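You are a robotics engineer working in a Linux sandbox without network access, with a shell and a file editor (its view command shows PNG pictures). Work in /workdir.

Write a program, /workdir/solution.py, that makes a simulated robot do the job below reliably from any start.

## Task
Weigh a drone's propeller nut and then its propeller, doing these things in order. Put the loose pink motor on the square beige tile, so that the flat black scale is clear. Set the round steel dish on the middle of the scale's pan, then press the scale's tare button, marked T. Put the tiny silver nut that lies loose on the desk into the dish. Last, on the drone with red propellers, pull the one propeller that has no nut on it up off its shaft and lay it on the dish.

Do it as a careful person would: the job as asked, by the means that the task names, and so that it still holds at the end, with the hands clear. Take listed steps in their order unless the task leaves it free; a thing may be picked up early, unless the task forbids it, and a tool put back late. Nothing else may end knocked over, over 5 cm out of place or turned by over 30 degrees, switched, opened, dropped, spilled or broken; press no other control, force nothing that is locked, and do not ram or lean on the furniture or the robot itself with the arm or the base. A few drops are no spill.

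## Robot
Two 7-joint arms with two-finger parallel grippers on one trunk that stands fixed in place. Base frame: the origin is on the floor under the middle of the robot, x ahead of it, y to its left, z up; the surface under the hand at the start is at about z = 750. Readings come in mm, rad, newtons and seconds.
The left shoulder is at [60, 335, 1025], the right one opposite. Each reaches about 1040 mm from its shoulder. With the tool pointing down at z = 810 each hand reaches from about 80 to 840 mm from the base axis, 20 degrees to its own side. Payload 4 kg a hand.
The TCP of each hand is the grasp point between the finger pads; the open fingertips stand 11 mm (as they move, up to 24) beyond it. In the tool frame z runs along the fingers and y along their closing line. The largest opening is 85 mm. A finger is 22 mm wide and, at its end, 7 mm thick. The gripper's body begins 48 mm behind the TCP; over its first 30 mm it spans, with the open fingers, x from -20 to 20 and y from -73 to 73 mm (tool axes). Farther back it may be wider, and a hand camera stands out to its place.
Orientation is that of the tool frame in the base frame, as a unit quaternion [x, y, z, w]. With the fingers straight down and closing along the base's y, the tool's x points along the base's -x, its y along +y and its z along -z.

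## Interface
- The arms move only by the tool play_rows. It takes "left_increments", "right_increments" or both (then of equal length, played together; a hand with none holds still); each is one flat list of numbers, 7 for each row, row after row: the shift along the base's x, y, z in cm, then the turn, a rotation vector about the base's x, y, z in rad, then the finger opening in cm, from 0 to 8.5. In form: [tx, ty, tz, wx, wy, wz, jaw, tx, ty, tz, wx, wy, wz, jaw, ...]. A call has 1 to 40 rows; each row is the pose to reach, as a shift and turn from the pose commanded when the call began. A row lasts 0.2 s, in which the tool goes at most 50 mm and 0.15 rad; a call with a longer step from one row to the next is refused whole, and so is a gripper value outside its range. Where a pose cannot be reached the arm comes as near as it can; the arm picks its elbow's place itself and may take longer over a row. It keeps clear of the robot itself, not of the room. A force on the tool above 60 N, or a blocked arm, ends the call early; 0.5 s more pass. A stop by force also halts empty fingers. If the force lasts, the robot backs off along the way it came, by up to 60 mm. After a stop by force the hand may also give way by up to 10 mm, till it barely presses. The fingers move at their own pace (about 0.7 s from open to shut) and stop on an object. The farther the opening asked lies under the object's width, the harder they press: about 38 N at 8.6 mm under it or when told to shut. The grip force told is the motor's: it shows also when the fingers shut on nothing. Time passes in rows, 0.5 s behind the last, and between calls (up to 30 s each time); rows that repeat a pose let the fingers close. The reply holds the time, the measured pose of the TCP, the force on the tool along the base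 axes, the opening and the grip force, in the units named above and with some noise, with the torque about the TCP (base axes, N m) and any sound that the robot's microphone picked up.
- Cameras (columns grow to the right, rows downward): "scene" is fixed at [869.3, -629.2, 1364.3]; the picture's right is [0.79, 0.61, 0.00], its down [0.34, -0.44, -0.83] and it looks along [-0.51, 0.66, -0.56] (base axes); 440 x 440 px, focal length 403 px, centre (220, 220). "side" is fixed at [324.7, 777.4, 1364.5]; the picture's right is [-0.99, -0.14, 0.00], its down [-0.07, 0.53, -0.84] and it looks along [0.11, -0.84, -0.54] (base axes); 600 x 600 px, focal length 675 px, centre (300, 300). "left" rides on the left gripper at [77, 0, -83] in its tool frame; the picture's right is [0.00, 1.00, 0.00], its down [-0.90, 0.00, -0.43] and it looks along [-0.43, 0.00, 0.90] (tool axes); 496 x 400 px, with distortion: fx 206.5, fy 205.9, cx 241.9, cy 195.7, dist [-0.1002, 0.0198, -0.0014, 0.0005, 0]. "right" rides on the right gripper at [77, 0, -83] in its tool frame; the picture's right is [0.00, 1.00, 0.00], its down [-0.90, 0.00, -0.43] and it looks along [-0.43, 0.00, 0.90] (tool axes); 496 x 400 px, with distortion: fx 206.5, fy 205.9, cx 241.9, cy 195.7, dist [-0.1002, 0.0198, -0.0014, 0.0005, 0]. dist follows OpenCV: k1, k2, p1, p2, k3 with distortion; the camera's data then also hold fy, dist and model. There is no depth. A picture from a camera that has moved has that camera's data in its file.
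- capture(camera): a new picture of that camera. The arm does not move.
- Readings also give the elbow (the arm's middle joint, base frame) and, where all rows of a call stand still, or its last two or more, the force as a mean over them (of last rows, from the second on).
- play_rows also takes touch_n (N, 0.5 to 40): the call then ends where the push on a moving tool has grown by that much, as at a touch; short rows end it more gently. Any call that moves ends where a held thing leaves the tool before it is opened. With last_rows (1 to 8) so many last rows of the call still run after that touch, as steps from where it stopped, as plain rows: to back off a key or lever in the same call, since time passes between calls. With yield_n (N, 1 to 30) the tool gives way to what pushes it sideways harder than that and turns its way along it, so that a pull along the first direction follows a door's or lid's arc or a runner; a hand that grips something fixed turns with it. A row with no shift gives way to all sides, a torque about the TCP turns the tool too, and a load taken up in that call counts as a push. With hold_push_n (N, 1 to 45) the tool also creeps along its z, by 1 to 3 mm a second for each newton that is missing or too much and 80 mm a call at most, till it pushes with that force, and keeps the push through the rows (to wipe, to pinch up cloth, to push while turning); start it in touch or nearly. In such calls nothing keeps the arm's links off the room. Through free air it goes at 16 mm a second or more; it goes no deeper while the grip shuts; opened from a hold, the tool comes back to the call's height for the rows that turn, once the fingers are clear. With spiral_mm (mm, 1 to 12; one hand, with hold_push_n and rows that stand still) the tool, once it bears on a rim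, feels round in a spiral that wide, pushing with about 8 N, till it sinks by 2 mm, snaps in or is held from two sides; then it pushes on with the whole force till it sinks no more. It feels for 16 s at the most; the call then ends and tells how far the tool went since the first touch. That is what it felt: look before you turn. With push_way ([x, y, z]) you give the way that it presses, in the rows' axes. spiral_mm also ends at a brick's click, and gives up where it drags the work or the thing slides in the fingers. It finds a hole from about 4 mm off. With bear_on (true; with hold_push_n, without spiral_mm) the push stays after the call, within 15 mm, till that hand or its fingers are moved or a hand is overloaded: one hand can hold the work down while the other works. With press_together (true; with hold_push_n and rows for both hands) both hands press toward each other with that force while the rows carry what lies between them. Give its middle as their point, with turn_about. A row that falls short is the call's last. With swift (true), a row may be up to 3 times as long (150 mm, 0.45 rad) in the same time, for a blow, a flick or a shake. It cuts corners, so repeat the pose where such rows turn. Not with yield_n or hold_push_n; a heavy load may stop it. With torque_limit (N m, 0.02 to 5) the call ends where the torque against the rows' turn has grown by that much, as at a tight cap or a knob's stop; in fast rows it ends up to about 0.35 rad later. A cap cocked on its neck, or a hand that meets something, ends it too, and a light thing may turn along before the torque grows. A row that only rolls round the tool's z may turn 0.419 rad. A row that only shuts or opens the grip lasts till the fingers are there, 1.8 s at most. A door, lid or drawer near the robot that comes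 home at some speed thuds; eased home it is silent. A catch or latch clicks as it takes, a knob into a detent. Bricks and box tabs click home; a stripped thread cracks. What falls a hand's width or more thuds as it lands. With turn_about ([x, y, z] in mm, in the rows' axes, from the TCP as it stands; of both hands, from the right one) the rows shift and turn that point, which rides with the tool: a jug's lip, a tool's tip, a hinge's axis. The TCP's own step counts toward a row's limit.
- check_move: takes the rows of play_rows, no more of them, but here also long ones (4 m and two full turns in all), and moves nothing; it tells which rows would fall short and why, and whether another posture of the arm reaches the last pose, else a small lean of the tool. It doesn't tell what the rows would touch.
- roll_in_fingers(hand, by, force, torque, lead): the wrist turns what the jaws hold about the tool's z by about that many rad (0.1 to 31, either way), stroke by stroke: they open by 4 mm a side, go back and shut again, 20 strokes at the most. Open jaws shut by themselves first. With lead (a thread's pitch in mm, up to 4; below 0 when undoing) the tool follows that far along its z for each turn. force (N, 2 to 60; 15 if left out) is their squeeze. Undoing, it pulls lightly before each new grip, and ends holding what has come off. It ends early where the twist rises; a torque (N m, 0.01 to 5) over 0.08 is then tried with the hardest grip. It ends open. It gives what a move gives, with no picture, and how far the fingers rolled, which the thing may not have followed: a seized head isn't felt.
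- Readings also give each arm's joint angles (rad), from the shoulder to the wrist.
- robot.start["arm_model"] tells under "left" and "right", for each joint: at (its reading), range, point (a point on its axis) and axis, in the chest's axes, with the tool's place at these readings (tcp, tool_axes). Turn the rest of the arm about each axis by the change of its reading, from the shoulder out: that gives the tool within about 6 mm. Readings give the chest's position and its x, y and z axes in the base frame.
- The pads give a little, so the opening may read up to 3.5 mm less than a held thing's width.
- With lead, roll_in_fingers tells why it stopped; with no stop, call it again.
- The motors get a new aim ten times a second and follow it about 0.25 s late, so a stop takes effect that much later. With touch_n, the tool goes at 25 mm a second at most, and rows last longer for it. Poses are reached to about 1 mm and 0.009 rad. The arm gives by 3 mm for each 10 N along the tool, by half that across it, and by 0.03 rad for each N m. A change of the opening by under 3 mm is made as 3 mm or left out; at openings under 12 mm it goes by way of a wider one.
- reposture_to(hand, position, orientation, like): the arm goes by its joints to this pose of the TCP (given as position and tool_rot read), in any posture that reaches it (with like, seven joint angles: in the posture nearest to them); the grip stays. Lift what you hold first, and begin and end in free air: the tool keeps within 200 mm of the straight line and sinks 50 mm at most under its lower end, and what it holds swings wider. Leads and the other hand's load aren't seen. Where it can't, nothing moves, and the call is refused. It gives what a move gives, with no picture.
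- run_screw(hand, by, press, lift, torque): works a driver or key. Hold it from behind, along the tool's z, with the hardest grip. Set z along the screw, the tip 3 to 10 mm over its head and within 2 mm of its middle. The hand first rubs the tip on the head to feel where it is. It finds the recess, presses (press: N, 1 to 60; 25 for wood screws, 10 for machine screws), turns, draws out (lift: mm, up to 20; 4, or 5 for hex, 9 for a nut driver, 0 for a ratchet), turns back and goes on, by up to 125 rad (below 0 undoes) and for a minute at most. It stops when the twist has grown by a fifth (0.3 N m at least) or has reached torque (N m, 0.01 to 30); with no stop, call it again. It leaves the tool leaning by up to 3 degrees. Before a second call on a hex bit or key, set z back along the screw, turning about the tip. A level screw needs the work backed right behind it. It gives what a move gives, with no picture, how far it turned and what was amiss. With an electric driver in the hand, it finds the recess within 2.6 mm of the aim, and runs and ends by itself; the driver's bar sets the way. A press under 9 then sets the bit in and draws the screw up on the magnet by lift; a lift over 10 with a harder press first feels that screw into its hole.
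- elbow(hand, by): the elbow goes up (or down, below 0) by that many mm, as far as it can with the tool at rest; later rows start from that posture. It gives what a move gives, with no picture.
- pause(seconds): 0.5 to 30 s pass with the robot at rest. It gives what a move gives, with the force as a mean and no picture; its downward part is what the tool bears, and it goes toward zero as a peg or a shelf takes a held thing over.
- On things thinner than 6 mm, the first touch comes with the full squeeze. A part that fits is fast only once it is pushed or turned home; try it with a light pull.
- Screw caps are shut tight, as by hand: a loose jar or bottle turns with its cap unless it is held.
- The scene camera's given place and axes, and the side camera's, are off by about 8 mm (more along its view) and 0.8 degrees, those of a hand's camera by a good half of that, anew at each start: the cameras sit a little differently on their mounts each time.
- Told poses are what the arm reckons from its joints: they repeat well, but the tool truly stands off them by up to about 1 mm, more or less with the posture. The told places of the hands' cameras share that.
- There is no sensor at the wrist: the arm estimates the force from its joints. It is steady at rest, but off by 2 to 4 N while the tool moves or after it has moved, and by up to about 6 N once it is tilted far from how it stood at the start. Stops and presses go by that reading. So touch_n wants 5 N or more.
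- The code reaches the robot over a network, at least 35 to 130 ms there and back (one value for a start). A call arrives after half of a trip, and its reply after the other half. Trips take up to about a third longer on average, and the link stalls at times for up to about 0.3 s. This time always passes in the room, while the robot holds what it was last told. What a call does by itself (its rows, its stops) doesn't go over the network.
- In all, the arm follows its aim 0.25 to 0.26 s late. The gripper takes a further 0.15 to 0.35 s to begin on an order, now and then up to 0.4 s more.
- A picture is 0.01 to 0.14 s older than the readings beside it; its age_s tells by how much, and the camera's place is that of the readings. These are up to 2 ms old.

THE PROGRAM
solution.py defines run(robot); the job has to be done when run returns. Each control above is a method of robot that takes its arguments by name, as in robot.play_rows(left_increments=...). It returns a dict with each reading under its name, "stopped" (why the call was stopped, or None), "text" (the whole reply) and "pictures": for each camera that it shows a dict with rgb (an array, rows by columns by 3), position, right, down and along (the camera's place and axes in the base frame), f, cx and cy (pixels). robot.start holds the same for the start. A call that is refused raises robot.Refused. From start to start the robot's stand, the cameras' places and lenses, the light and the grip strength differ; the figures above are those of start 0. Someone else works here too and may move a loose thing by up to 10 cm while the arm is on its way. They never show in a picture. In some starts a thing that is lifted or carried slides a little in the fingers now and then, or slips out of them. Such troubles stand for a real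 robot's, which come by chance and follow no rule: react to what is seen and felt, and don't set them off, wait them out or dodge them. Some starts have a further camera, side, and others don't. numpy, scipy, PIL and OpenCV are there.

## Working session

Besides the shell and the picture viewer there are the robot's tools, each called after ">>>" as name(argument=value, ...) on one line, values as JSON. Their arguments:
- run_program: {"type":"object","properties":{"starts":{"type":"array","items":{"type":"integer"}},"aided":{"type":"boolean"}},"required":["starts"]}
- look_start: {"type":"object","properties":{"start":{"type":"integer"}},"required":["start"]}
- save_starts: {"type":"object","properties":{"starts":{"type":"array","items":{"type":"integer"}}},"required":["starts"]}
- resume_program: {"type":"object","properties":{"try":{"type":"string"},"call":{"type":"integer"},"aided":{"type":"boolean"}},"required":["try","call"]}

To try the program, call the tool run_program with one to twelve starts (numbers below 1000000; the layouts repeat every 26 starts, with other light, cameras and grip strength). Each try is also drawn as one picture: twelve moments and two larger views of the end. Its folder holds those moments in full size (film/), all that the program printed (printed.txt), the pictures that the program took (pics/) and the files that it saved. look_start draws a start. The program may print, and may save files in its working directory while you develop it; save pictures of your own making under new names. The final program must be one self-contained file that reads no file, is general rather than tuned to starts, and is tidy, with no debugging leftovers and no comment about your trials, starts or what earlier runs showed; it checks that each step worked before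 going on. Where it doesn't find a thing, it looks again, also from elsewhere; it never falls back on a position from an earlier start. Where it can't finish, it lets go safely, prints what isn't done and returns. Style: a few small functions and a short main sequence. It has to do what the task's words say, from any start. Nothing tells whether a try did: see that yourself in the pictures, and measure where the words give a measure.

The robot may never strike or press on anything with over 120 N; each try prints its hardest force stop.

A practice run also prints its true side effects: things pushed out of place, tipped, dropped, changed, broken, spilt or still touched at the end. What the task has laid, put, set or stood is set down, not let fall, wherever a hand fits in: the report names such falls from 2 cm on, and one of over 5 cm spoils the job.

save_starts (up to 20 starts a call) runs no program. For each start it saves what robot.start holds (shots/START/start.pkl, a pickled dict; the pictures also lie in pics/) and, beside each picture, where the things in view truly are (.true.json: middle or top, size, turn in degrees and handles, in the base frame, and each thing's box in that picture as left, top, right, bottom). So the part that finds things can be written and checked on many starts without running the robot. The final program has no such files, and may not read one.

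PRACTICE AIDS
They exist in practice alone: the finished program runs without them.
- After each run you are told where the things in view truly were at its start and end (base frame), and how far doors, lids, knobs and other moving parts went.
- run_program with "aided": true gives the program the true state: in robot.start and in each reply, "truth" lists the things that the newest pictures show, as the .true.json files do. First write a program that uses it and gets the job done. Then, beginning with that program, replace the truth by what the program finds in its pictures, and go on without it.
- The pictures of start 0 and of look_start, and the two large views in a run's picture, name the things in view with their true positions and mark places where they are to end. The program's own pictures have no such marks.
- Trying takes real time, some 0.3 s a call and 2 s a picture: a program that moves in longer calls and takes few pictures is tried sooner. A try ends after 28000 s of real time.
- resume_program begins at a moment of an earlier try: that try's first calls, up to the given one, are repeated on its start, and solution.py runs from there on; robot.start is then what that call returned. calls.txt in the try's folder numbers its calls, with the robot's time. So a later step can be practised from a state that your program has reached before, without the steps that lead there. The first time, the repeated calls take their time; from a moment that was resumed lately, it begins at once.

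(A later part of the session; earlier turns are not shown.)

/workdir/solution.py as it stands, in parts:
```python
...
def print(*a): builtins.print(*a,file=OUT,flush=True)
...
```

View /workdir/v/a.png

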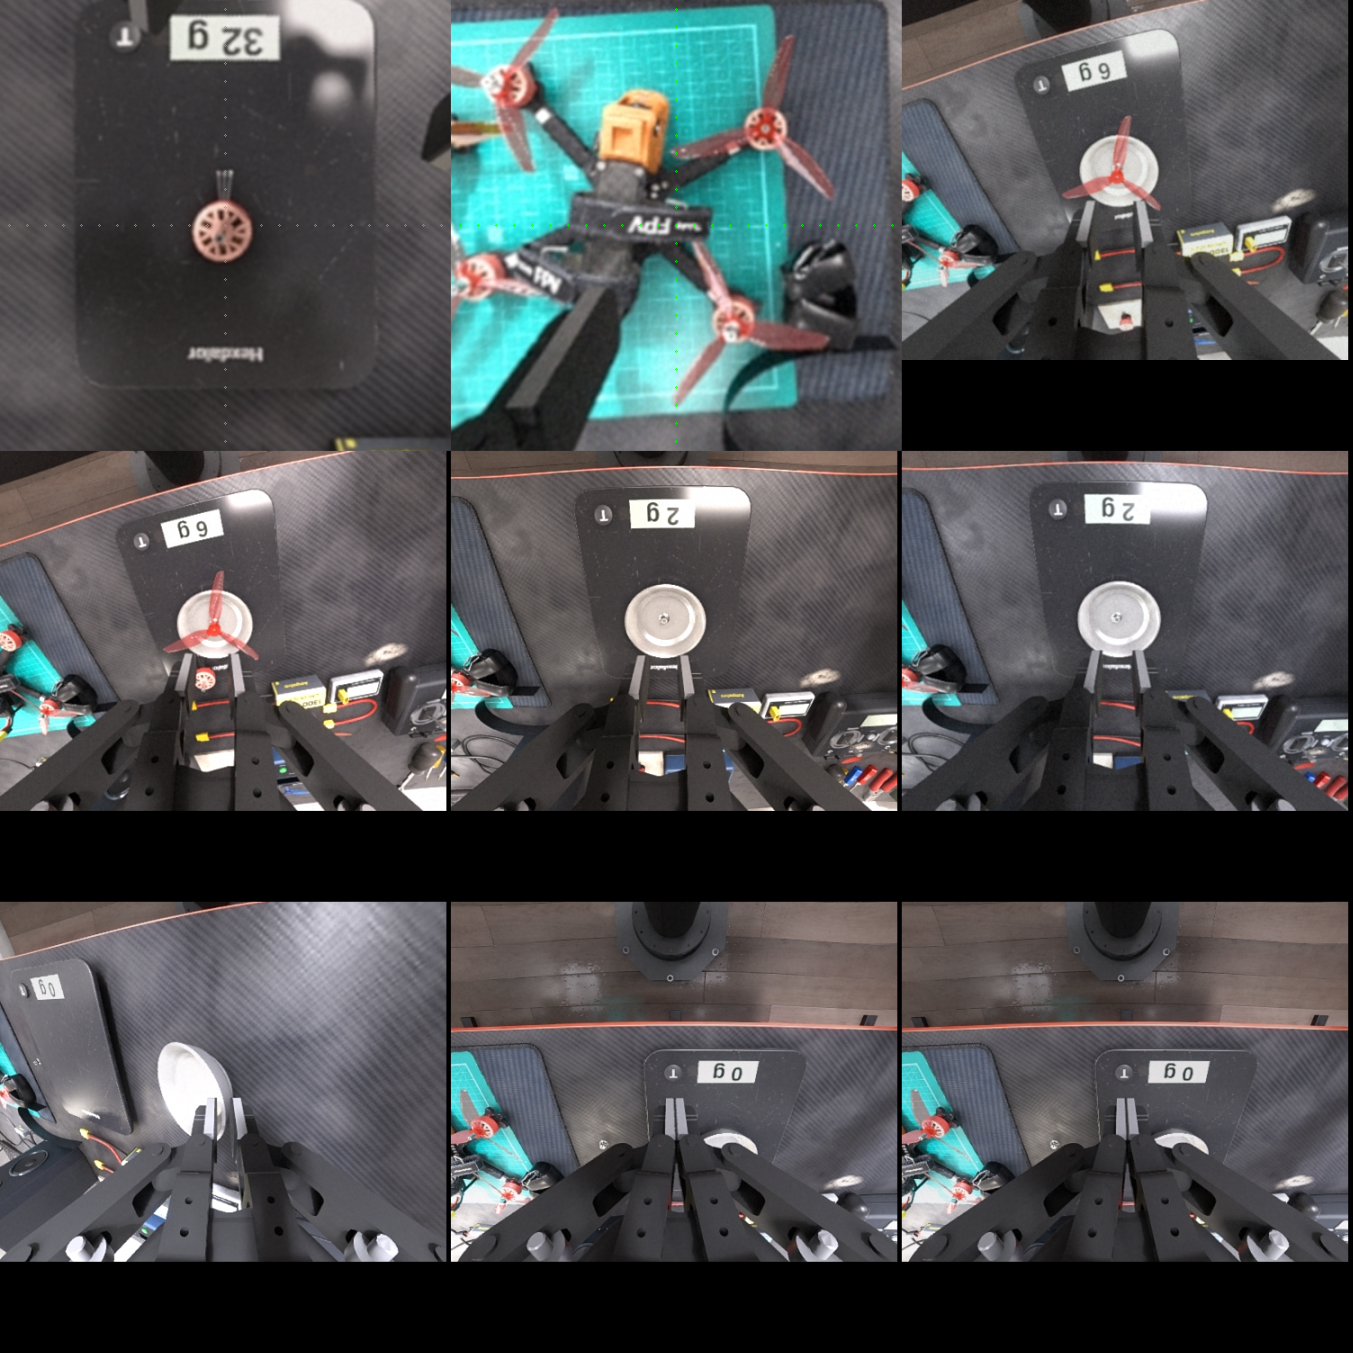

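```bash
cd /workdir; cat > main.py <<'E'
"""Weigh a drone's propeller nut and then its propeller.

Lengths are in mm and angles in degrees, in the base frame. Things are found
with the hand cameras, which are first calibrated against the desk.
"""
import itertools
from collections import namedtuple
from dataclasses import dataclass
from typing import Callable

import cv2
import numpy as np
from scipy import ndimage
from scipy.optimize import least_squares
from scipy.spatial.transform import Rotation

UP = np.array([0.0, 0.0, 1.0])
DESK = 750.0
CLEAR = DESK + 90           # fingertips this high pass over the low things
FINGERTIP = 24.0            # beyond the TCP, with the fingers nearly shut
REACH_YAW, REACH_PITCH = 160, 28    # hand attitude that reaches the back of the desk
TRIES = 6

# Marks on the scale as (middle, size), from the middle of its pan.
DISPLAY = (-104, 0), (24, 60)
BUTTON = (-104, -55), (10, 10)
LOGO = (72, 0), (8, 42)
DISH_RADIUS, DISH_RIM, DISH_FLOOR, DISH_SLOPE = 41.5, 24, 7, 22

# Fingertip places and attitudes from which the left hand surveys the desk.
SURVEY = [((470, 150, 990), (0, 15, 0)), ((430, 260, 960), (40, 0, -20)),
          ((560, 150, 1040), (80, 20, 20)), ((400, 200, 950), (120, 0, -15)),
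          ((650, 60, 970), (160, 28, 0)), ((370, 170, 960), (160, 10, 0))]

Thing = namedtuple("Thing", "pos angle score")


class Unfinished(Exception):
    """A step of the job cannot be completed."""


# ---------------------------------------------------------------- geometry

def turned(angle, x, y=0.0):
    """The level vector (x, y), turned about the vertical."""
    return Rotation.from_euler("z", angle, degrees=True).apply([x, y, 0.0])


def apart(a, b):
    return float(np.linalg.norm((a - b)[:2]))


def attitude(yaw, pitch=0.0, roll=0.0):
    """Tool axes; at zero the fingers point down and the camera is on the robot's side."""
    turn = Rotation.from_euler("ZYX", [yaw, pitch, roll], degrees=True)
    return turn.as_matrix() @ np.diag([-1.0, 1.0, -1.0])


def meet(eye_a, ray_a, eye_b, ray_b):
    """Where rays a come nearest to rays b, and by how much they miss."""
    base, normal = eye_b - eye_a, np.cross(ray_a, ray_b)
    size = np.linalg.norm(normal, axis=-1) + 1e-9
    depth = (np.cross(base, ray_b) * normal).sum(-1) / size ** 2
    return eye_a + ray_a * depth[..., None], abs(normal @ base) / size


# ---------------------------------------------------------------- cameras

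class View:
    """A hand camera's picture with the place it was taken from."""

    def __init__(self, picture, hand):
        self.rgb = np.ascontiguousarray(picture["rgb"], np.uint8)
        self.lens = np.array([[picture["f"], 0, picture["cx"]],
                              [0, picture.get("fy", picture["f"]), picture["cy"]], [0, 0, 1]])
        self.dist = np.array(picture.get("dist", np.zeros(5)), float)
        self.tips, self.tool = hand.tips, hand.tool
        self.told_eye = hand.tips + hand.tool @ hand.mount
        self.told_axes = np.column_stack([picture[k] for k in ("right", "down", "along")])
        self.correct(hand.trim)
        colours = self.rgb.reshape(-1, 3).astype(np.float32)
        greys = colours[(np.ptp(colours, axis=1) < 0.22 * colours.max(1)) & (colours.min(1) > 40)]
        cast = greys.mean(0) if len(greys) else np.ones(3, np.float32)
        self.balanced = self.rgb * (cast.mean() / cast)

    def correct(self, trim):
        """Shift and turn the camera on its mount."""
        self.eye = self.told_eye + self.told_axes @ trim[:3]
        self.axes = self.told_axes @ Rotation.from_rotvec(trim[3:], degrees=True).as_matrix()

    def top(self, centre, reach, res=1.0, angle=0.0):
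        """The level plane round centre, seen from straight above; what is hidden is grey."""
        steps = np.arange(-round(reach / res), round(reach / res) + 1) * res
        rays = (centre - self.eye + steps[:, None, None] * turned(angle, 1)
                + steps[None, :, None] * turned(angle, 0, 1))
        x, y, z = np.moveaxis(rays @ self.axes, -1, 0).astype(np.float32)
        x, y = x / np.maximum(z, 1), y / np.maximum(z, 1)
        k1, k2, p1, p2, k3 = self.dist
        r = x * x + y * y
        gain = 1 + r * (k1 + r * (k2 + r * k3))
        col = (x * gain + 2 * p1 * x * y + p2 * (r + 2 * x * x)) * self.lens[0, 0] + self.lens[0, 2]
        row = (y * gain + 2 * p2 * x * y + p1 * (r + 2 * y * y)) * self.lens[1, 1] + self.lens[1, 2]
        past_fingers = np.cross(self.tool[:, 1], self.tips + 14 * self.tool[:, 0] - self.eye)
        row[rays @ past_fingers < 0] = -9
        return cv2.remap(self.balanced, col.astype(np.float32), row.astype(np.float32),
                         cv2.INTER_LINEAR, borderValue=(80, 80, 80))


def matched_rays(views):
    """For each pair of views, the camera-frame rays to the desk features they share."""
    features = []
    for view in views:
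        grey = cv2.cvtColor(view.rgb, cv2.COLOR_RGB2GRAY)
        keys, looks = cv2.SIFT_create(1500, contrastThreshold=0.02).detectAndCompute(grey, None)
        pixels = np.array([key.pt for key in keys]) - 0.25
        flat = cv2.undistortPoints(pixels[:, None], view.lens, view.dist)[:, 0]
        rays = np.c_[flat, np.ones(len(flat))]
        features.append((rays / np.linalg.norm(rays, axis=1, keepdims=True), looks))
    for i, j in itertools.combinations(range(len(views)), 2):
        pairs = cv2.BFMatcher().knnMatch(features[i][1], features[j][1], k=2)
        good = [best for best, second in pairs if best.distance < 0.8 * second.distance]
        a = features[i][0][[m.queryIdx for m in good]]
        b = features[j][0][[m.trainIdx for m in good]]
        points, miss = meet(views[i].eye, a @ views[i].axes.T, views[j].eye, b @ views[j].axes.T)
        keep = (miss < 20) & (abs(points[:, 2] - DESK) < 90)
        yield views[i], a[keep], views[j], b[keep]


def calibrate(views):
    """The correction of the camera's mount that makes the views agree."""
    matches = list(matched_rays(views))
    spread = np.r_[4, 4, 4, 0.6, 0.6, 0.6, np.tile([0.25] * 3 + [0.07] * 3, len(views))]

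    def misfit(trims, tolerance):
        for view, jitter in zip(views, trims[6:].reshape(-1, 6)):
            view.correct(trims[:6] + jitter)
        errors = []
        for one, a, other, b in matches:
            a, b, base = a @ one.axes.T, b @ other.axes.T, other.eye - one.eye
            lever = np.linalg.norm(np.c_[np.cross(a, base), np.cross(b, base)], axis=1)
            errors.append(np.cross(a, b) @ base / lever / tolerance)
        errors = np.concatenate(errors)
        return np.r_[np.sign(errors) * np.sqrt(np.log1p(errors ** 2)), trims / spread]

    trims = np.zeros(len(spread))
    for tolerance in (0.01, 0.002):
        trims = least_squares(misfit, trims, x_scale=spread, args=(tolerance,), max_nfev=30).x
    for view in views:
        view.correct(trims[:6])
    return trims[:6]


# ---------------------------------------------------------------- the hands

class Hand:
    """One arm, moved by the place of its fingertips."""

    def __init__(self, robot, name):
        self.robot, self.name = robot, name
        self.side = 1 if name == "left" else -1
        self.read(robot.start)
        self.jaw, self.trim, self.views = 85.0, np.zeros(6), []
        self.mount = (robot.start["pictures"][name]["position"] - self.tips) @ self.tool

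    def read(self, reply):
        self.tool = Rotation.from_quat(reply[self.name + "_tool_rot"]).as_matrix()
        self.tips = np.array(reply[self.name + "_position"]) + FINGERTIP * self.tool[:, 2]
        self.width = reply[self.name + "_grip_width"]

    def move(self, tips, tool=None, step=40.0, rest=0, **options):
        """Go in a straight line, step mm a row; True unless the move was stopped."""
        tool = self.tool if tool is None else tool
        shift = tips - self.tips - FINGERTIP * (tool - self.tool)[:, 2]
        turn = Rotation.from_matrix(tool @ self.tool.T).as_rotvec()
        count = max(np.linalg.norm(shift) / step, np.linalg.norm(turn) / 0.13)
        count = min(int(count) + 1, 40 - rest)
        shares = np.minimum(np.arange(1, count + rest + 1) / count, 1)
        options[self.name + "_increments"] = [
            float(v) for share in shares for v in (*shift * share / 10, *turn * share, self.jaw / 10)]
        reply = self.robot.play_rows(**options)
        self.read(reply)
        return not reply["stopped"]

    def touch(self, tips, tool=None, force=5.0):
        """Creep toward a place; True if something was met on the way."""
        return not self.move(tips, tool, step=1.5, touch_n=force)

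    def grip(self, jaw):
        self.jaw = jaw
        self.move(self.tips, rest=2)

    def travel(self, tips, tool):
        """Go up, across and gently down; True if nothing was in the way."""
        level = max(self.tips[2], tips[2], CLEAR)
        if level > self.tips[2] + 3:
            self.move(np.r_[self.tips[:2], level])
        free = self.move(np.r_[tips[:2], level], tool, rest=1)
        if free and level > tips[2] + 3:
            free = self.move(tips, tool, rest=1, touch_n=12)
        return free

    def park(self):
        self.travel(np.array([400, 400 * self.side, DESK + 250]), attitude(120 * self.side))

    def look(self):
        return View(self.robot.capture(camera=self.name)["pictures"][self.name], self)

    def look_down(self, spot, height, aslant=0.0):
        """A picture from above a spot, or aslant of it, with the hand on the robot's side."""
        far, yaw = spot[0] > 520, REACH_YAW * self.side
        tool = attitude(yaw, REACH_PITCH if far else 0)
        eye = spot + height * (UP + turned(yaw, aslant if far else -aslant))
        self.travel(eye - tool @ self.mount, tool)
        return self.look()

    def survey(self):
        """Picture the desk from several sides and calibrate the camera on those views."""
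        for (x, y, z), (yaw, pitch, roll) in SURVEY:
            tool = attitude(yaw * self.side, pitch, roll * self.side)
            self.move(np.array([x, y * self.side, z]), tool, rest=1)
            self.views.append(self.look())
        self.trim = calibrate(self.views)
E
cat > dbg.py <<'E'


# ---- development logging
import pickle as _pk
_LOG=[]; _OUT=open('out.txt','w'); _LAST={}
np.set_printoptions(precision=1,suppress=True,linewidth=200)
def _p(*a): print(*a,file=_OUT,flush=True)
_NAMES={'spare 2306 motor':'motor','parts dish':'dish','propeller nut':'nut','red nose starboard propeller':'prop','kitchen scale pan':'pan','ceramic charging tile':'tile','red drone nose starboard motor':'shaft'}
def _truth(r):
    for t in r.get('truth',[]):
        n=_NAMES.get(t['name']);c=t.get('centre',t.get('top'))
        if not n or (n=='nut' and c[2]>790 and c[1]<-190): continue
        s=(c,t.get('yaw'),t.get('tilt'))
        if _LAST.get(n)!=s: _LAST[n]=s;_p('      TRUE',n,*s)
class _Spy:
    def __init__(s,r): s.r=r;s.start=r.start;s.Refused=r.Refused;s.n=0;_truth(r.start)
    def __getattr__(s,name):
        def f(**k):
            r=getattr(s.r,name)(**k);s.n+=1;s.last=r
            if name=='play_rows':
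                h='left' if 'left_increments' in k else 'right'
                _p(' ',s.n,h[0],r['time_s'],r[h+'_position'],'d',np.array(k[h+'_increments'][-7:-4])*10,'w',r[h+'_grip_width'],r[h+'_finger_force'],'Fz',r[h+'_wrist_force'][2],*[l[:75] for l in r['text'].split('\n') if not l.startswith(('left_','right_','chest','time_s','left joints','right joints'))])
            _truth(r)
            return r
        return f
_look=Hand.look
def _look2(s,tag=''):
    v=_look(s);r=s.robot.last
    _LOG.append(dict(pic=r['pictures'][s.name],tips=s.tips,tool=s.tool,mount=s.mount,trim=s.trim,name=s.name,truth=r.get('truth'),tag=tag));_p('  look',len(_LOG)-1,v.eye)
    return v
Hand.look=_look2
_run=run
def run(robot):
    try: _run(_Spy(robot))
    finally: _pk.dump(_LOG,open('log.pkl','wb'))
E
cat > collect.py <<'E'
def run(robot):
    T={t['name']:np.array(t.get('centre',t.get('top'))) for t in robot.start['truth'][::-1]}
    L,R=Hand(robot,'left'),Hand(robot,'right')
    def two(H,p,h,tag):
        for a in (0,.35): H.look_down(p,h,a);_LOG[-1]['tag']=tag
    R.park();L.survey();_p('trim',L.trim)
    pan=T['kitchen scale pan']
    two(L,T['ceramic charging tile'],320,'tile');two(L,pan,230,'scale');two(L,T['parts dish']+12*UP,220,'dish')
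    L.park();R.survey();_p('trim',R.trim)
    hub=T['red drone nose starboard motor']+10*UP
    two(R,T['propeller nut'],190,'nut');two(R,hub,165,'prop')
    for d in ([132,-22,0],[-27,-172,0],[105,-194,0]): R.look_down(hub+d,165);_LOG[-1]['tag']='nutted'
    R.park()
E
cat main.py collect.py dbg.py > solution.py
```

```text
(no output)
```

>>> run_program(starts=[8,9,10,11], aided=true)

```text
start 8: the program ran to its end; ended at 78 s after 61 calls; force stops 0; side effects: none; picture: runs/009_start8/film.png
truly, at the start (base frame, mm): spare 2306 motor middle [390.0, 100.0, 774.0], turned -90.0 degrees; ceramic charging tile top [750.0, 40.0, 756.0], turned -90.0 degrees; parts dish middle [380.0, 290.0, 762.0], turned -90.0 degrees; kitchen scale pan top [398.0, 100.0, 768.0], turned -90.0 degrees; kitchen scale tare button middle [294.0, 45.0, 769.0], slid to -0.0 (shut 0.0, open 2.0); propeller nut middle [410.0, -50.0, 754.0], turned -90.0 degrees; nut dish top [380.0, 290.0, 757.0], turned -90.0 degrees; red drone nose starboard motor middle [365.0, -191.0, 776.0], turned to 0.0 degrees (shut 0.0, open 360.0); propeller nut middle [497.0, -213.0, 794.0], turned -90.0 degrees; red tail starboard propeller middle [494.0, -201.0, 786.0], turned -90.0 degrees; red drone tail starboard motor middle [497.0, -213.0, 776.0], turned to -0.3 degrees (shut 0.0, open 360.0); tied strap bundle middle [481.0, -153.0, 770.0], turned -88.0 degrees; red drone power socket middle [515.0, -301.0, 807.0], turned to 8.0 degrees (shut -15.0, open 45.0); red drone nose strap tab middle [427.0, -253.0, 796.0], turned to -0.0 degrees (shut 0.0, open 70.0); yellow battery middle [545.0, 200.0, 768.0], turned -90.0 degrees; second speaker middle [678.0, -100.0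, 837.0], turned -86.0 degrees
truly, at the end (base frame, mm): spare 2306 motor middle [390.0, 100.0, 774.0], turned -90.0 degrees; ceramic charging tile top [750.0, 40.0, 756.0], turned -90.0 degrees; parts dish middle [380.0, 290.0, 762.0], turned -90.0 degrees; kitchen scale pan top [398.0, 100.0, 768.0], turned -90.0 degrees; kitchen scale tare button middle [294.0, 45.0, 769.0], slid to -0.0 (shut 0.0, open 2.0); propeller nut middle [410.0, -50.0, 754.0], turned -90.0 degrees; nut dish top [380.0, 290.0, 757.0], turned -90.0 degrees; red drone nose starboard motor middle [365.0, -191.0, 776.0], turned to 0.0 degrees (shut 0.0, open 360.0); propeller nut middle [373.0, -424.0, 795.0], turned -90.0 degrees; amber nose starboard propeller middle [377.0, -412.0, 788.0], turned -90.0 degrees; propeller nut middle [468.0, -391.0, 793.0], turned -90.0 degrees; propeller nut middle [336.0, -369.0, 793.0], turned -89.0 degrees; amber drone nose strap tab middle [434.0, -507.0, 810.0], turned to -0.0 degrees (shut 0.0, open 70.0); red drone tail strap tab middle [457.0, -335.0, 797.0], turned to -0.0 degrees (shut 0.0, open 70.0); red tail port propeller middle [464.0, -379.0, 786.0], turned -90.0 degrees; red nose port propeller middle [340.0, -381.0, 786.0], turned -89.0 degrees
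truly, parts that move: kitchen scale tare button slides from 0 (shut) to 2 (open) mm: -0 at the start, -0 to -0 on the way, -0 at the end; red drone nose starboard motor turns from 0 (shut) to 360 (open) degrees: 0 at the start, 0 to 0 on the way, 0 at the end; red drone tail starboard motor turns from 0 (shut) to 360 (open) degrees: -0.3 at the start, -0.3 to -0.3 on the way, -0.3 at the end; red drone power socket turns from -15 (shut) to 45 (open) degrees: 8 at the start, 8 to 8 on the way, 8 at the end; red drone nose strap tab turns from 0 (shut) to 70 (open) degrees: -0 at the start, -0 to -0 on the way, -0 at the end; spare 2306 motor bell turns from 0 (shut) to 360 (open) degrees: 0 at the start, 0 to 0 on the way, 0 at the end; amber drone nose strap tab turns from 0 (shut) to 70 (open) degrees: -0 at the start, -0 to -0 on the way, -0 at the end; red drone tail strap tab turns from 0 (shut) to 70 (open) degrees: -0 at the start, -0 to -0 on the way, -0 at the end

start 9: the program ran to its end; ended at 81 s after 61 calls; force stops 0; side effects: none; picture: runs/009_start9/film.png
truly, at the start (base frame, mm): spare 2306 motor middle [390.0, 50.0, 774.0], turned -90.0 degrees; ceramic charging tile top [750.0, -10.0, 756.0], turned -90.0 degrees; parts dish middle [380.0, 240.0, 762.0], turned -90.0 degrees; kitchen scale pan top [398.0, 50.0, 768.0], turned -90.0 degrees; kitchen scale tare button middle [294.0, -5.0, 769.0], slid to -0.0 (shut 0.0, open 2.0); propeller nut middle [410.0, -100.0, 754.0], turned -90.0 degrees; nut dish top [380.0, 240.0, 757.0], turned -90.0 degrees; red drone nose starboard motor middle [365.0, -241.0, 776.0], turned to 0.0 degrees (shut 0.0, open 360.0); red drone nose strap tab middle [426.0, -303.0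, 796.0], turned to -0.0 degrees (shut 0.0, open 70.0); propeller nut middle [497.0, -263.0, 794.0], turned -90.0 degrees; red drone power socket middle [515.0, -351.0, 807.0], turned to 8.0 degrees (shut -15.0, open 45.0); red tail starboard propeller middle [494.0, -251.0, 786.0], turned -90.0 degrees; red drone nose battery strap middle [422.0, -328.0, 790.0], slid to -0.0 (shut -3.0, open 3.0); red drone tail battery strap middle [461.0, -360.0, 792.0], slid to -0.0 (shut -3.0, open 3.0); red drone tail strap tab middle [457.0, -385.0, 797.0], turned to -0.0 degrees (shut 0.0, open 70.0); red drone tail starboard motor middle [497.0, -263.0, 776.0], turned to -0.3 degrees (shut 0.0, open 360.0)
truly, at the end (base frame, mm): spare 2306 motor middle [390.0, 50.0, 774.0], turned -90.0 degrees; ceramic charging tile top [750.0, -10.0, 756.0], turned -90.0 degrees; parts dish middle [380.0, 240.0, 762.0], turned -90.0 degrees; kitchen scale pan top [398.0, 50.0, 768.0], turned -90.0 degrees; kitchen scale tare button middle [294.0, -5.0, 769.0], slid to -0.0 (shut 0.0, open 2.0); propeller nut middle [410.0, -100.0, 754.0], turned -90.0 degrees; nut dish top [380.0, 240.0, 757.0], turned -90.0 degrees; red drone nose starboard motor middle [365.0, -241.0, 776.0], turned to 0.0 degrees (shut 0.0, open 360.0); red drone tail strap tab middle [457.0, -385.0, 797.0], turned to -0.0 degrees (shut 0.0, open 70.0); propeller nut middle [336.0, -419.0, 793.0], turned -89.0 degrees; red drone tail battery strap middle [461.0, -360.0, 792.0], slid to -0.0 (shut -3.0, open 3.0); propeller nut middle [468.0, -441.0, 793.0], turned -90.0 degrees; red drone nose battery strap middle [422.0, -328.0, 790.0], slid to -0.0 (shut -3.0, open 3.0); red nose port propeller middle [340.0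, -431.0, 786.0], turned -89.0 degrees; amber nose starboard propeller middle [377.0, -462.0, 788.0], turned -90.0 degrees; red drone nose strap tab middle [426.0, -303.0, 796.0], turned to -0.0 degrees (shut 0.0, open 70.0)
truly, parts that move: kitchen scale tare button slides from 0 (shut) to 2 (open) mm: -0 at the start, -0 to -0 on the way, -0 at the end; red drone nose starboard motor turns from 0 (shut) to 360 (open) degrees: 0 at the start, 0 to 0 on the way, 0 at the end; red drone nose strap tab turns from 0 (shut) to 70 (open) degrees: -0 at the start, -0 to -0 on the way, -0 at the end; red drone power socket turns from -15 (shut) to 45 (open) degrees: 8 at the start, 8 to 8 on the way, 8 at the end; red drone nose battery strap slides from -3 (shut) to 3 (open) mm: -0 at the start, -0 to -0 on the way, -0 at the end; red drone tail battery strap slides from -3 (shut) to 3 (open) mm: -0 at the start, -0 to -0 on the way, -0 at the end; red drone tail strap tab turns from 0 (shut) to 70 (open) degrees: -0 at the start, -0 to -0 on the way, -0 at the end; red drone tail starboard motor turns from 0 (shut) to 360 (open) degrees: -0.3 at the start, -0.3 to -0.3 on the way, -0.3 at the end

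start 10: the program ran to its end; ended at 87 s after 63 calls; force stops 0; side effects: none; picture: runs/009_start10/film.png
truly, at the start (base frame, mm): spare 2306 motor middle [440.0, 50.0, 774.0], turned -90.0 degrees; ceramic charging tile top [800.0, -10.0, 756.0], turned -90.0 degrees; parts dish middle [430.0, 240.0, 762.0], turned -90.0 degrees; kitchen scale pan top [448.0, 50.0, 768.0], turned -90.0 degrees; kitchen scale tare button middle [344.0, -5.0, 769.0], slid to -0.0 (shut 0.0, open 2.0); propeller nut middle [460.0, -100.0, 754.0], turned -90.0 degrees; nut dish top [430.0, 240.0, 757.0], turned -90.0 degrees; red drone nose starboard motor middle [415.0, -241.0, 776.0], turned to 0.0 degrees (shut 0.0, open 360.0); red drone power socket middle [565.0, -351.0, 807.0], turned to 8.0 degrees (shut -15.0, open 45.0); red drone tail battery strap middle [511.0, -360.0, 792.0], slid to -0.0 (shut -3.0, open 3.0); red drone tail strap tab middle [507.0, -385.0, 797.0], turned to -0.0 degrees (shut 0.0, open 70.0); red drone nose strap tab middle [476.0, -303.0, 796.0], turned to -0.0 degrees (shut 0.0, open 70.0); red drone power wires middle [554.0, -356.0, 788.0], turned to -0.0 degrees (shut -10.0, open 10.0); propeller nut middle [547.0, -263.0, 794.0], turned -90.0 degrees; red drone nose battery strap middle [472.0, -328.0, 790.0], slid to -0.0 (shut -3.0, open 3.0); red tail starboard propeller middle [544.0, -251.0, 786.0], turned -90.0 degrees
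truly, at the end (base frame, mm): spare 2306 motor middle [440.0, 50.0, 774.0], turned -90.0 degrees; ceramic charging tile top [800.0, -10.0, 756.0], turned -90.0 degrees; parts dish middle [430.0, 240.0, 762.0], turned -90.0 degrees; kitchen scale pan top [448.0, 50.0, 768.0], turned -90.0 degrees; kitchen scale tare button middle [344.0, -5.0, 769.0], slid to -0.0 (shut 0.0, open 2.0); propeller nut middle [460.0, -100.0, 754.0], turned -90.0 degrees; nut dish top [430.0, 240.0, 757.0], turned -90.0 degrees; red drone nose starboard motor middle [415.0, -241.0, 776.0], turned to 0.0 degrees (shut 0.0, open 360.0); propeller nut middle [386.0, -419.0, 793.0], turned -89.0 degrees; red nose port propeller middle [390.0, -431.0, 786.0], turned -89.0 degrees; propeller nut middle [423.0, -474.0, 795.0], turned -90.0 degrees; amber nose starboard propeller middle [427.0, -462.0, 788.0], turned -90.0 degrees; red drone nose port motor middle [386.0, -419.0, 775.0], turned to 0.3 degrees (shut 0.0, open 360.0); red drone tail strap tab middle [507.0, -385.0, 797.0], turned to -0.0 degrees (shut 0.0, open 70.0); red drone nose battery strap middle [472.0, -328.0, 790.0], slid to -0.0 (shut -3.0, open 3.0); red drone nose strap tab middle [476.0, -303.0, 796.0], turned to -0.0 degrees (shut 0.0, open 70.0)
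truly, parts that move: kitchen scale tare button slides from 0 (shut) to 2 (open) mm: -0 at the start, -0 to -0 on the way, -0 at the end; red drone nose starboard motor turns from 0 (shut) to 360 (open) degrees: 0 at the start, 0 to 0 on the way, 0 at the end; red drone power socket turns from -15 (shut) to 45 (open) degrees: 8 at the start, 8 to 8 on the way, 8 at the end; red drone tail battery strap slides from -3 (shut) to 3 (open) mm: -0 at the start, -0 to -0 on the way, -0 at the end; red drone tail strap tab turns from 0 (shut) to 70 (open) degrees: -0 at the start, -0 to -0 on the way, -0 at the end; red drone nose strap tab turns from 0 (shut) to 70 (open) degrees: -0 at the start, -0 to -0 on the way, -0 at the end; red drone power wires turns from -10 (shut) to 10 (open) degrees: -0 at the start, -0 to -0 on the way, -0 at the end; red drone nose battery strap slides from -3 (shut) to 3 (open) mm: -0 at the start, -0 to -0 on the way, -0 at the end

start 11: the program ran to its end; ended at 81 s after 61 calls; force stops 0; side effects: none; picture: runs/009_start11/film.png
truly, at the start (base frame, mm): spare 2306 motor middle [390.0, 100.0, 774.0], turned -90.0 degrees; ceramic charging tile top [750.0, 40.0, 756.0], turned -90.0 degrees; parts dish middle [380.0, 290.0, 762.0], turned -90.0 degrees; kitchen scale pan top [398.0, 100.0, 768.0], turned -90.0 degrees; kitchen scale tare button middle [294.0, 45.0, 769.0], slid to -0.0 (shut 0.0, open 2.0); propeller nut middle [410.0, -50.0, 754.0], turned -90.0 degrees; nut dish top [380.0, 290.0, 757.0], turned -90.0 degrees; red drone nose starboard motor middle [365.0, -191.0, 776.0], turned to 0.0 degrees (shut 0.0, open 360.0); yellow battery middle [545.0, 200.0, 768.0], turned -90.0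 degrees; red drone nose strap tab middle [427.0, -253.0, 796.0], turned to -0.0 degrees (shut 0.0, open 70.0); propeller nut middle [497.0, -213.0, 794.0], turned -90.0 degrees; red nose starboard propeller middle [358.0, -200.0, 786.0], turned -90.0 degrees; battery checker middle [565.0, 300.0, 766.0], turned 0.0 degrees; red tail starboard propeller middle [494.0, -201.0, 786.0], turned -90.0 degrees; red drone nose battery strap middle [422.0, -278.0, 790.0], slid to -0.0 (shut -3.0, open 3.0); spare 2306 motor bell middle [398.0, 100.0, 787.0], turned to 0.0 degrees (shut 0.0, open 360.0)
truly, at the end (base frame, mm): spare 2306 motor middle [390.0, 100.0, 774.0], turned -90.0 degrees; ceramic charging tile top [750.0, 40.0, 756.0], turned -90.0 degrees; parts dish middle [380.0, 290.0, 762.0], turned -90.0 degrees; kitchen scale pan top [398.0, 100.0, 768.0], turned -90.0 degrees; kitchen scale tare button middle [294.0, 45.0, 769.0], slid to -0.0 (shut 0.0, open 2.0); propeller nut middle [410.0, -50.0, 754.0], turned -90.0 degrees; nut dish top [380.0, 290.0, 757.0], turned -90.0 degrees; red drone nose starboard motor middle [365.0, -191.0, 776.0], turned to 0.0 degrees (shut 0.0, open 360.0); propeller nut middle [373.0, -424.0, 795.0], turned -90.0 degrees; amber nose starboard propeller middle [377.0, -412.0, 788.0], turned -90.0 degrees; propeller nut middle [468.0, -391.0, 793.0], turned -90.0 degrees; propeller nut middle [336.0, -369.0, 793.0], turned -89.0 degrees; amber drone nose strap tab middle [434.0, -507.0, 810.0], turned to -0.0 degrees (shut 0.0, open 70.0); red drone tail strap tab middle [457.0, -335.0, 797.0], turned to -0.0 degrees (shut 0.0, open 70.0); red tail port propeller middle [464.0, -379.0, 786.0], turned -90.0 degrees; red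 nose port propeller middle [340.0, -381.0, 786.0], turned -89.0 degrees
truly, parts that move: kitchen scale tare button slides from 0 (shut) to 2 (open) mm: -0 at the start, -0 to -0 on the way, -0 at the end; red drone nose starboard motor turns from 0 (shut) to 360 (open) degrees: 0 at the start, 0 to 0 on the way, 0 at the end; red drone nose strap tab turns from 0 (shut) to 70 (open) degrees: -0 at the start, -0 to -0 on the way, -0 at the end; red drone nose battery strap slides from -3 (shut) to 3 (open) mm: -0 at the start, -0 to -0 on the way, -0 at the end; spare 2306 motor bell turns from 0 (shut) to 360 (open) degrees: 0 at the start, 0 to 0 on the way, 0 at the end; amber drone nose strap tab turns from 0 (shut) to 70 (open) degrees: -0 at the start, -0 to -0 on the way, -0 at the end; red drone tail strap tab turns from 0 (shut) to 70 (open) degrees: -0 at the start, -0 to -0 on the way, -0 at the end; charger stop button slides from 0 (shut) to 2 (open) mm: -0 at the start, -0 to -0 on the way, -0 at the end
```

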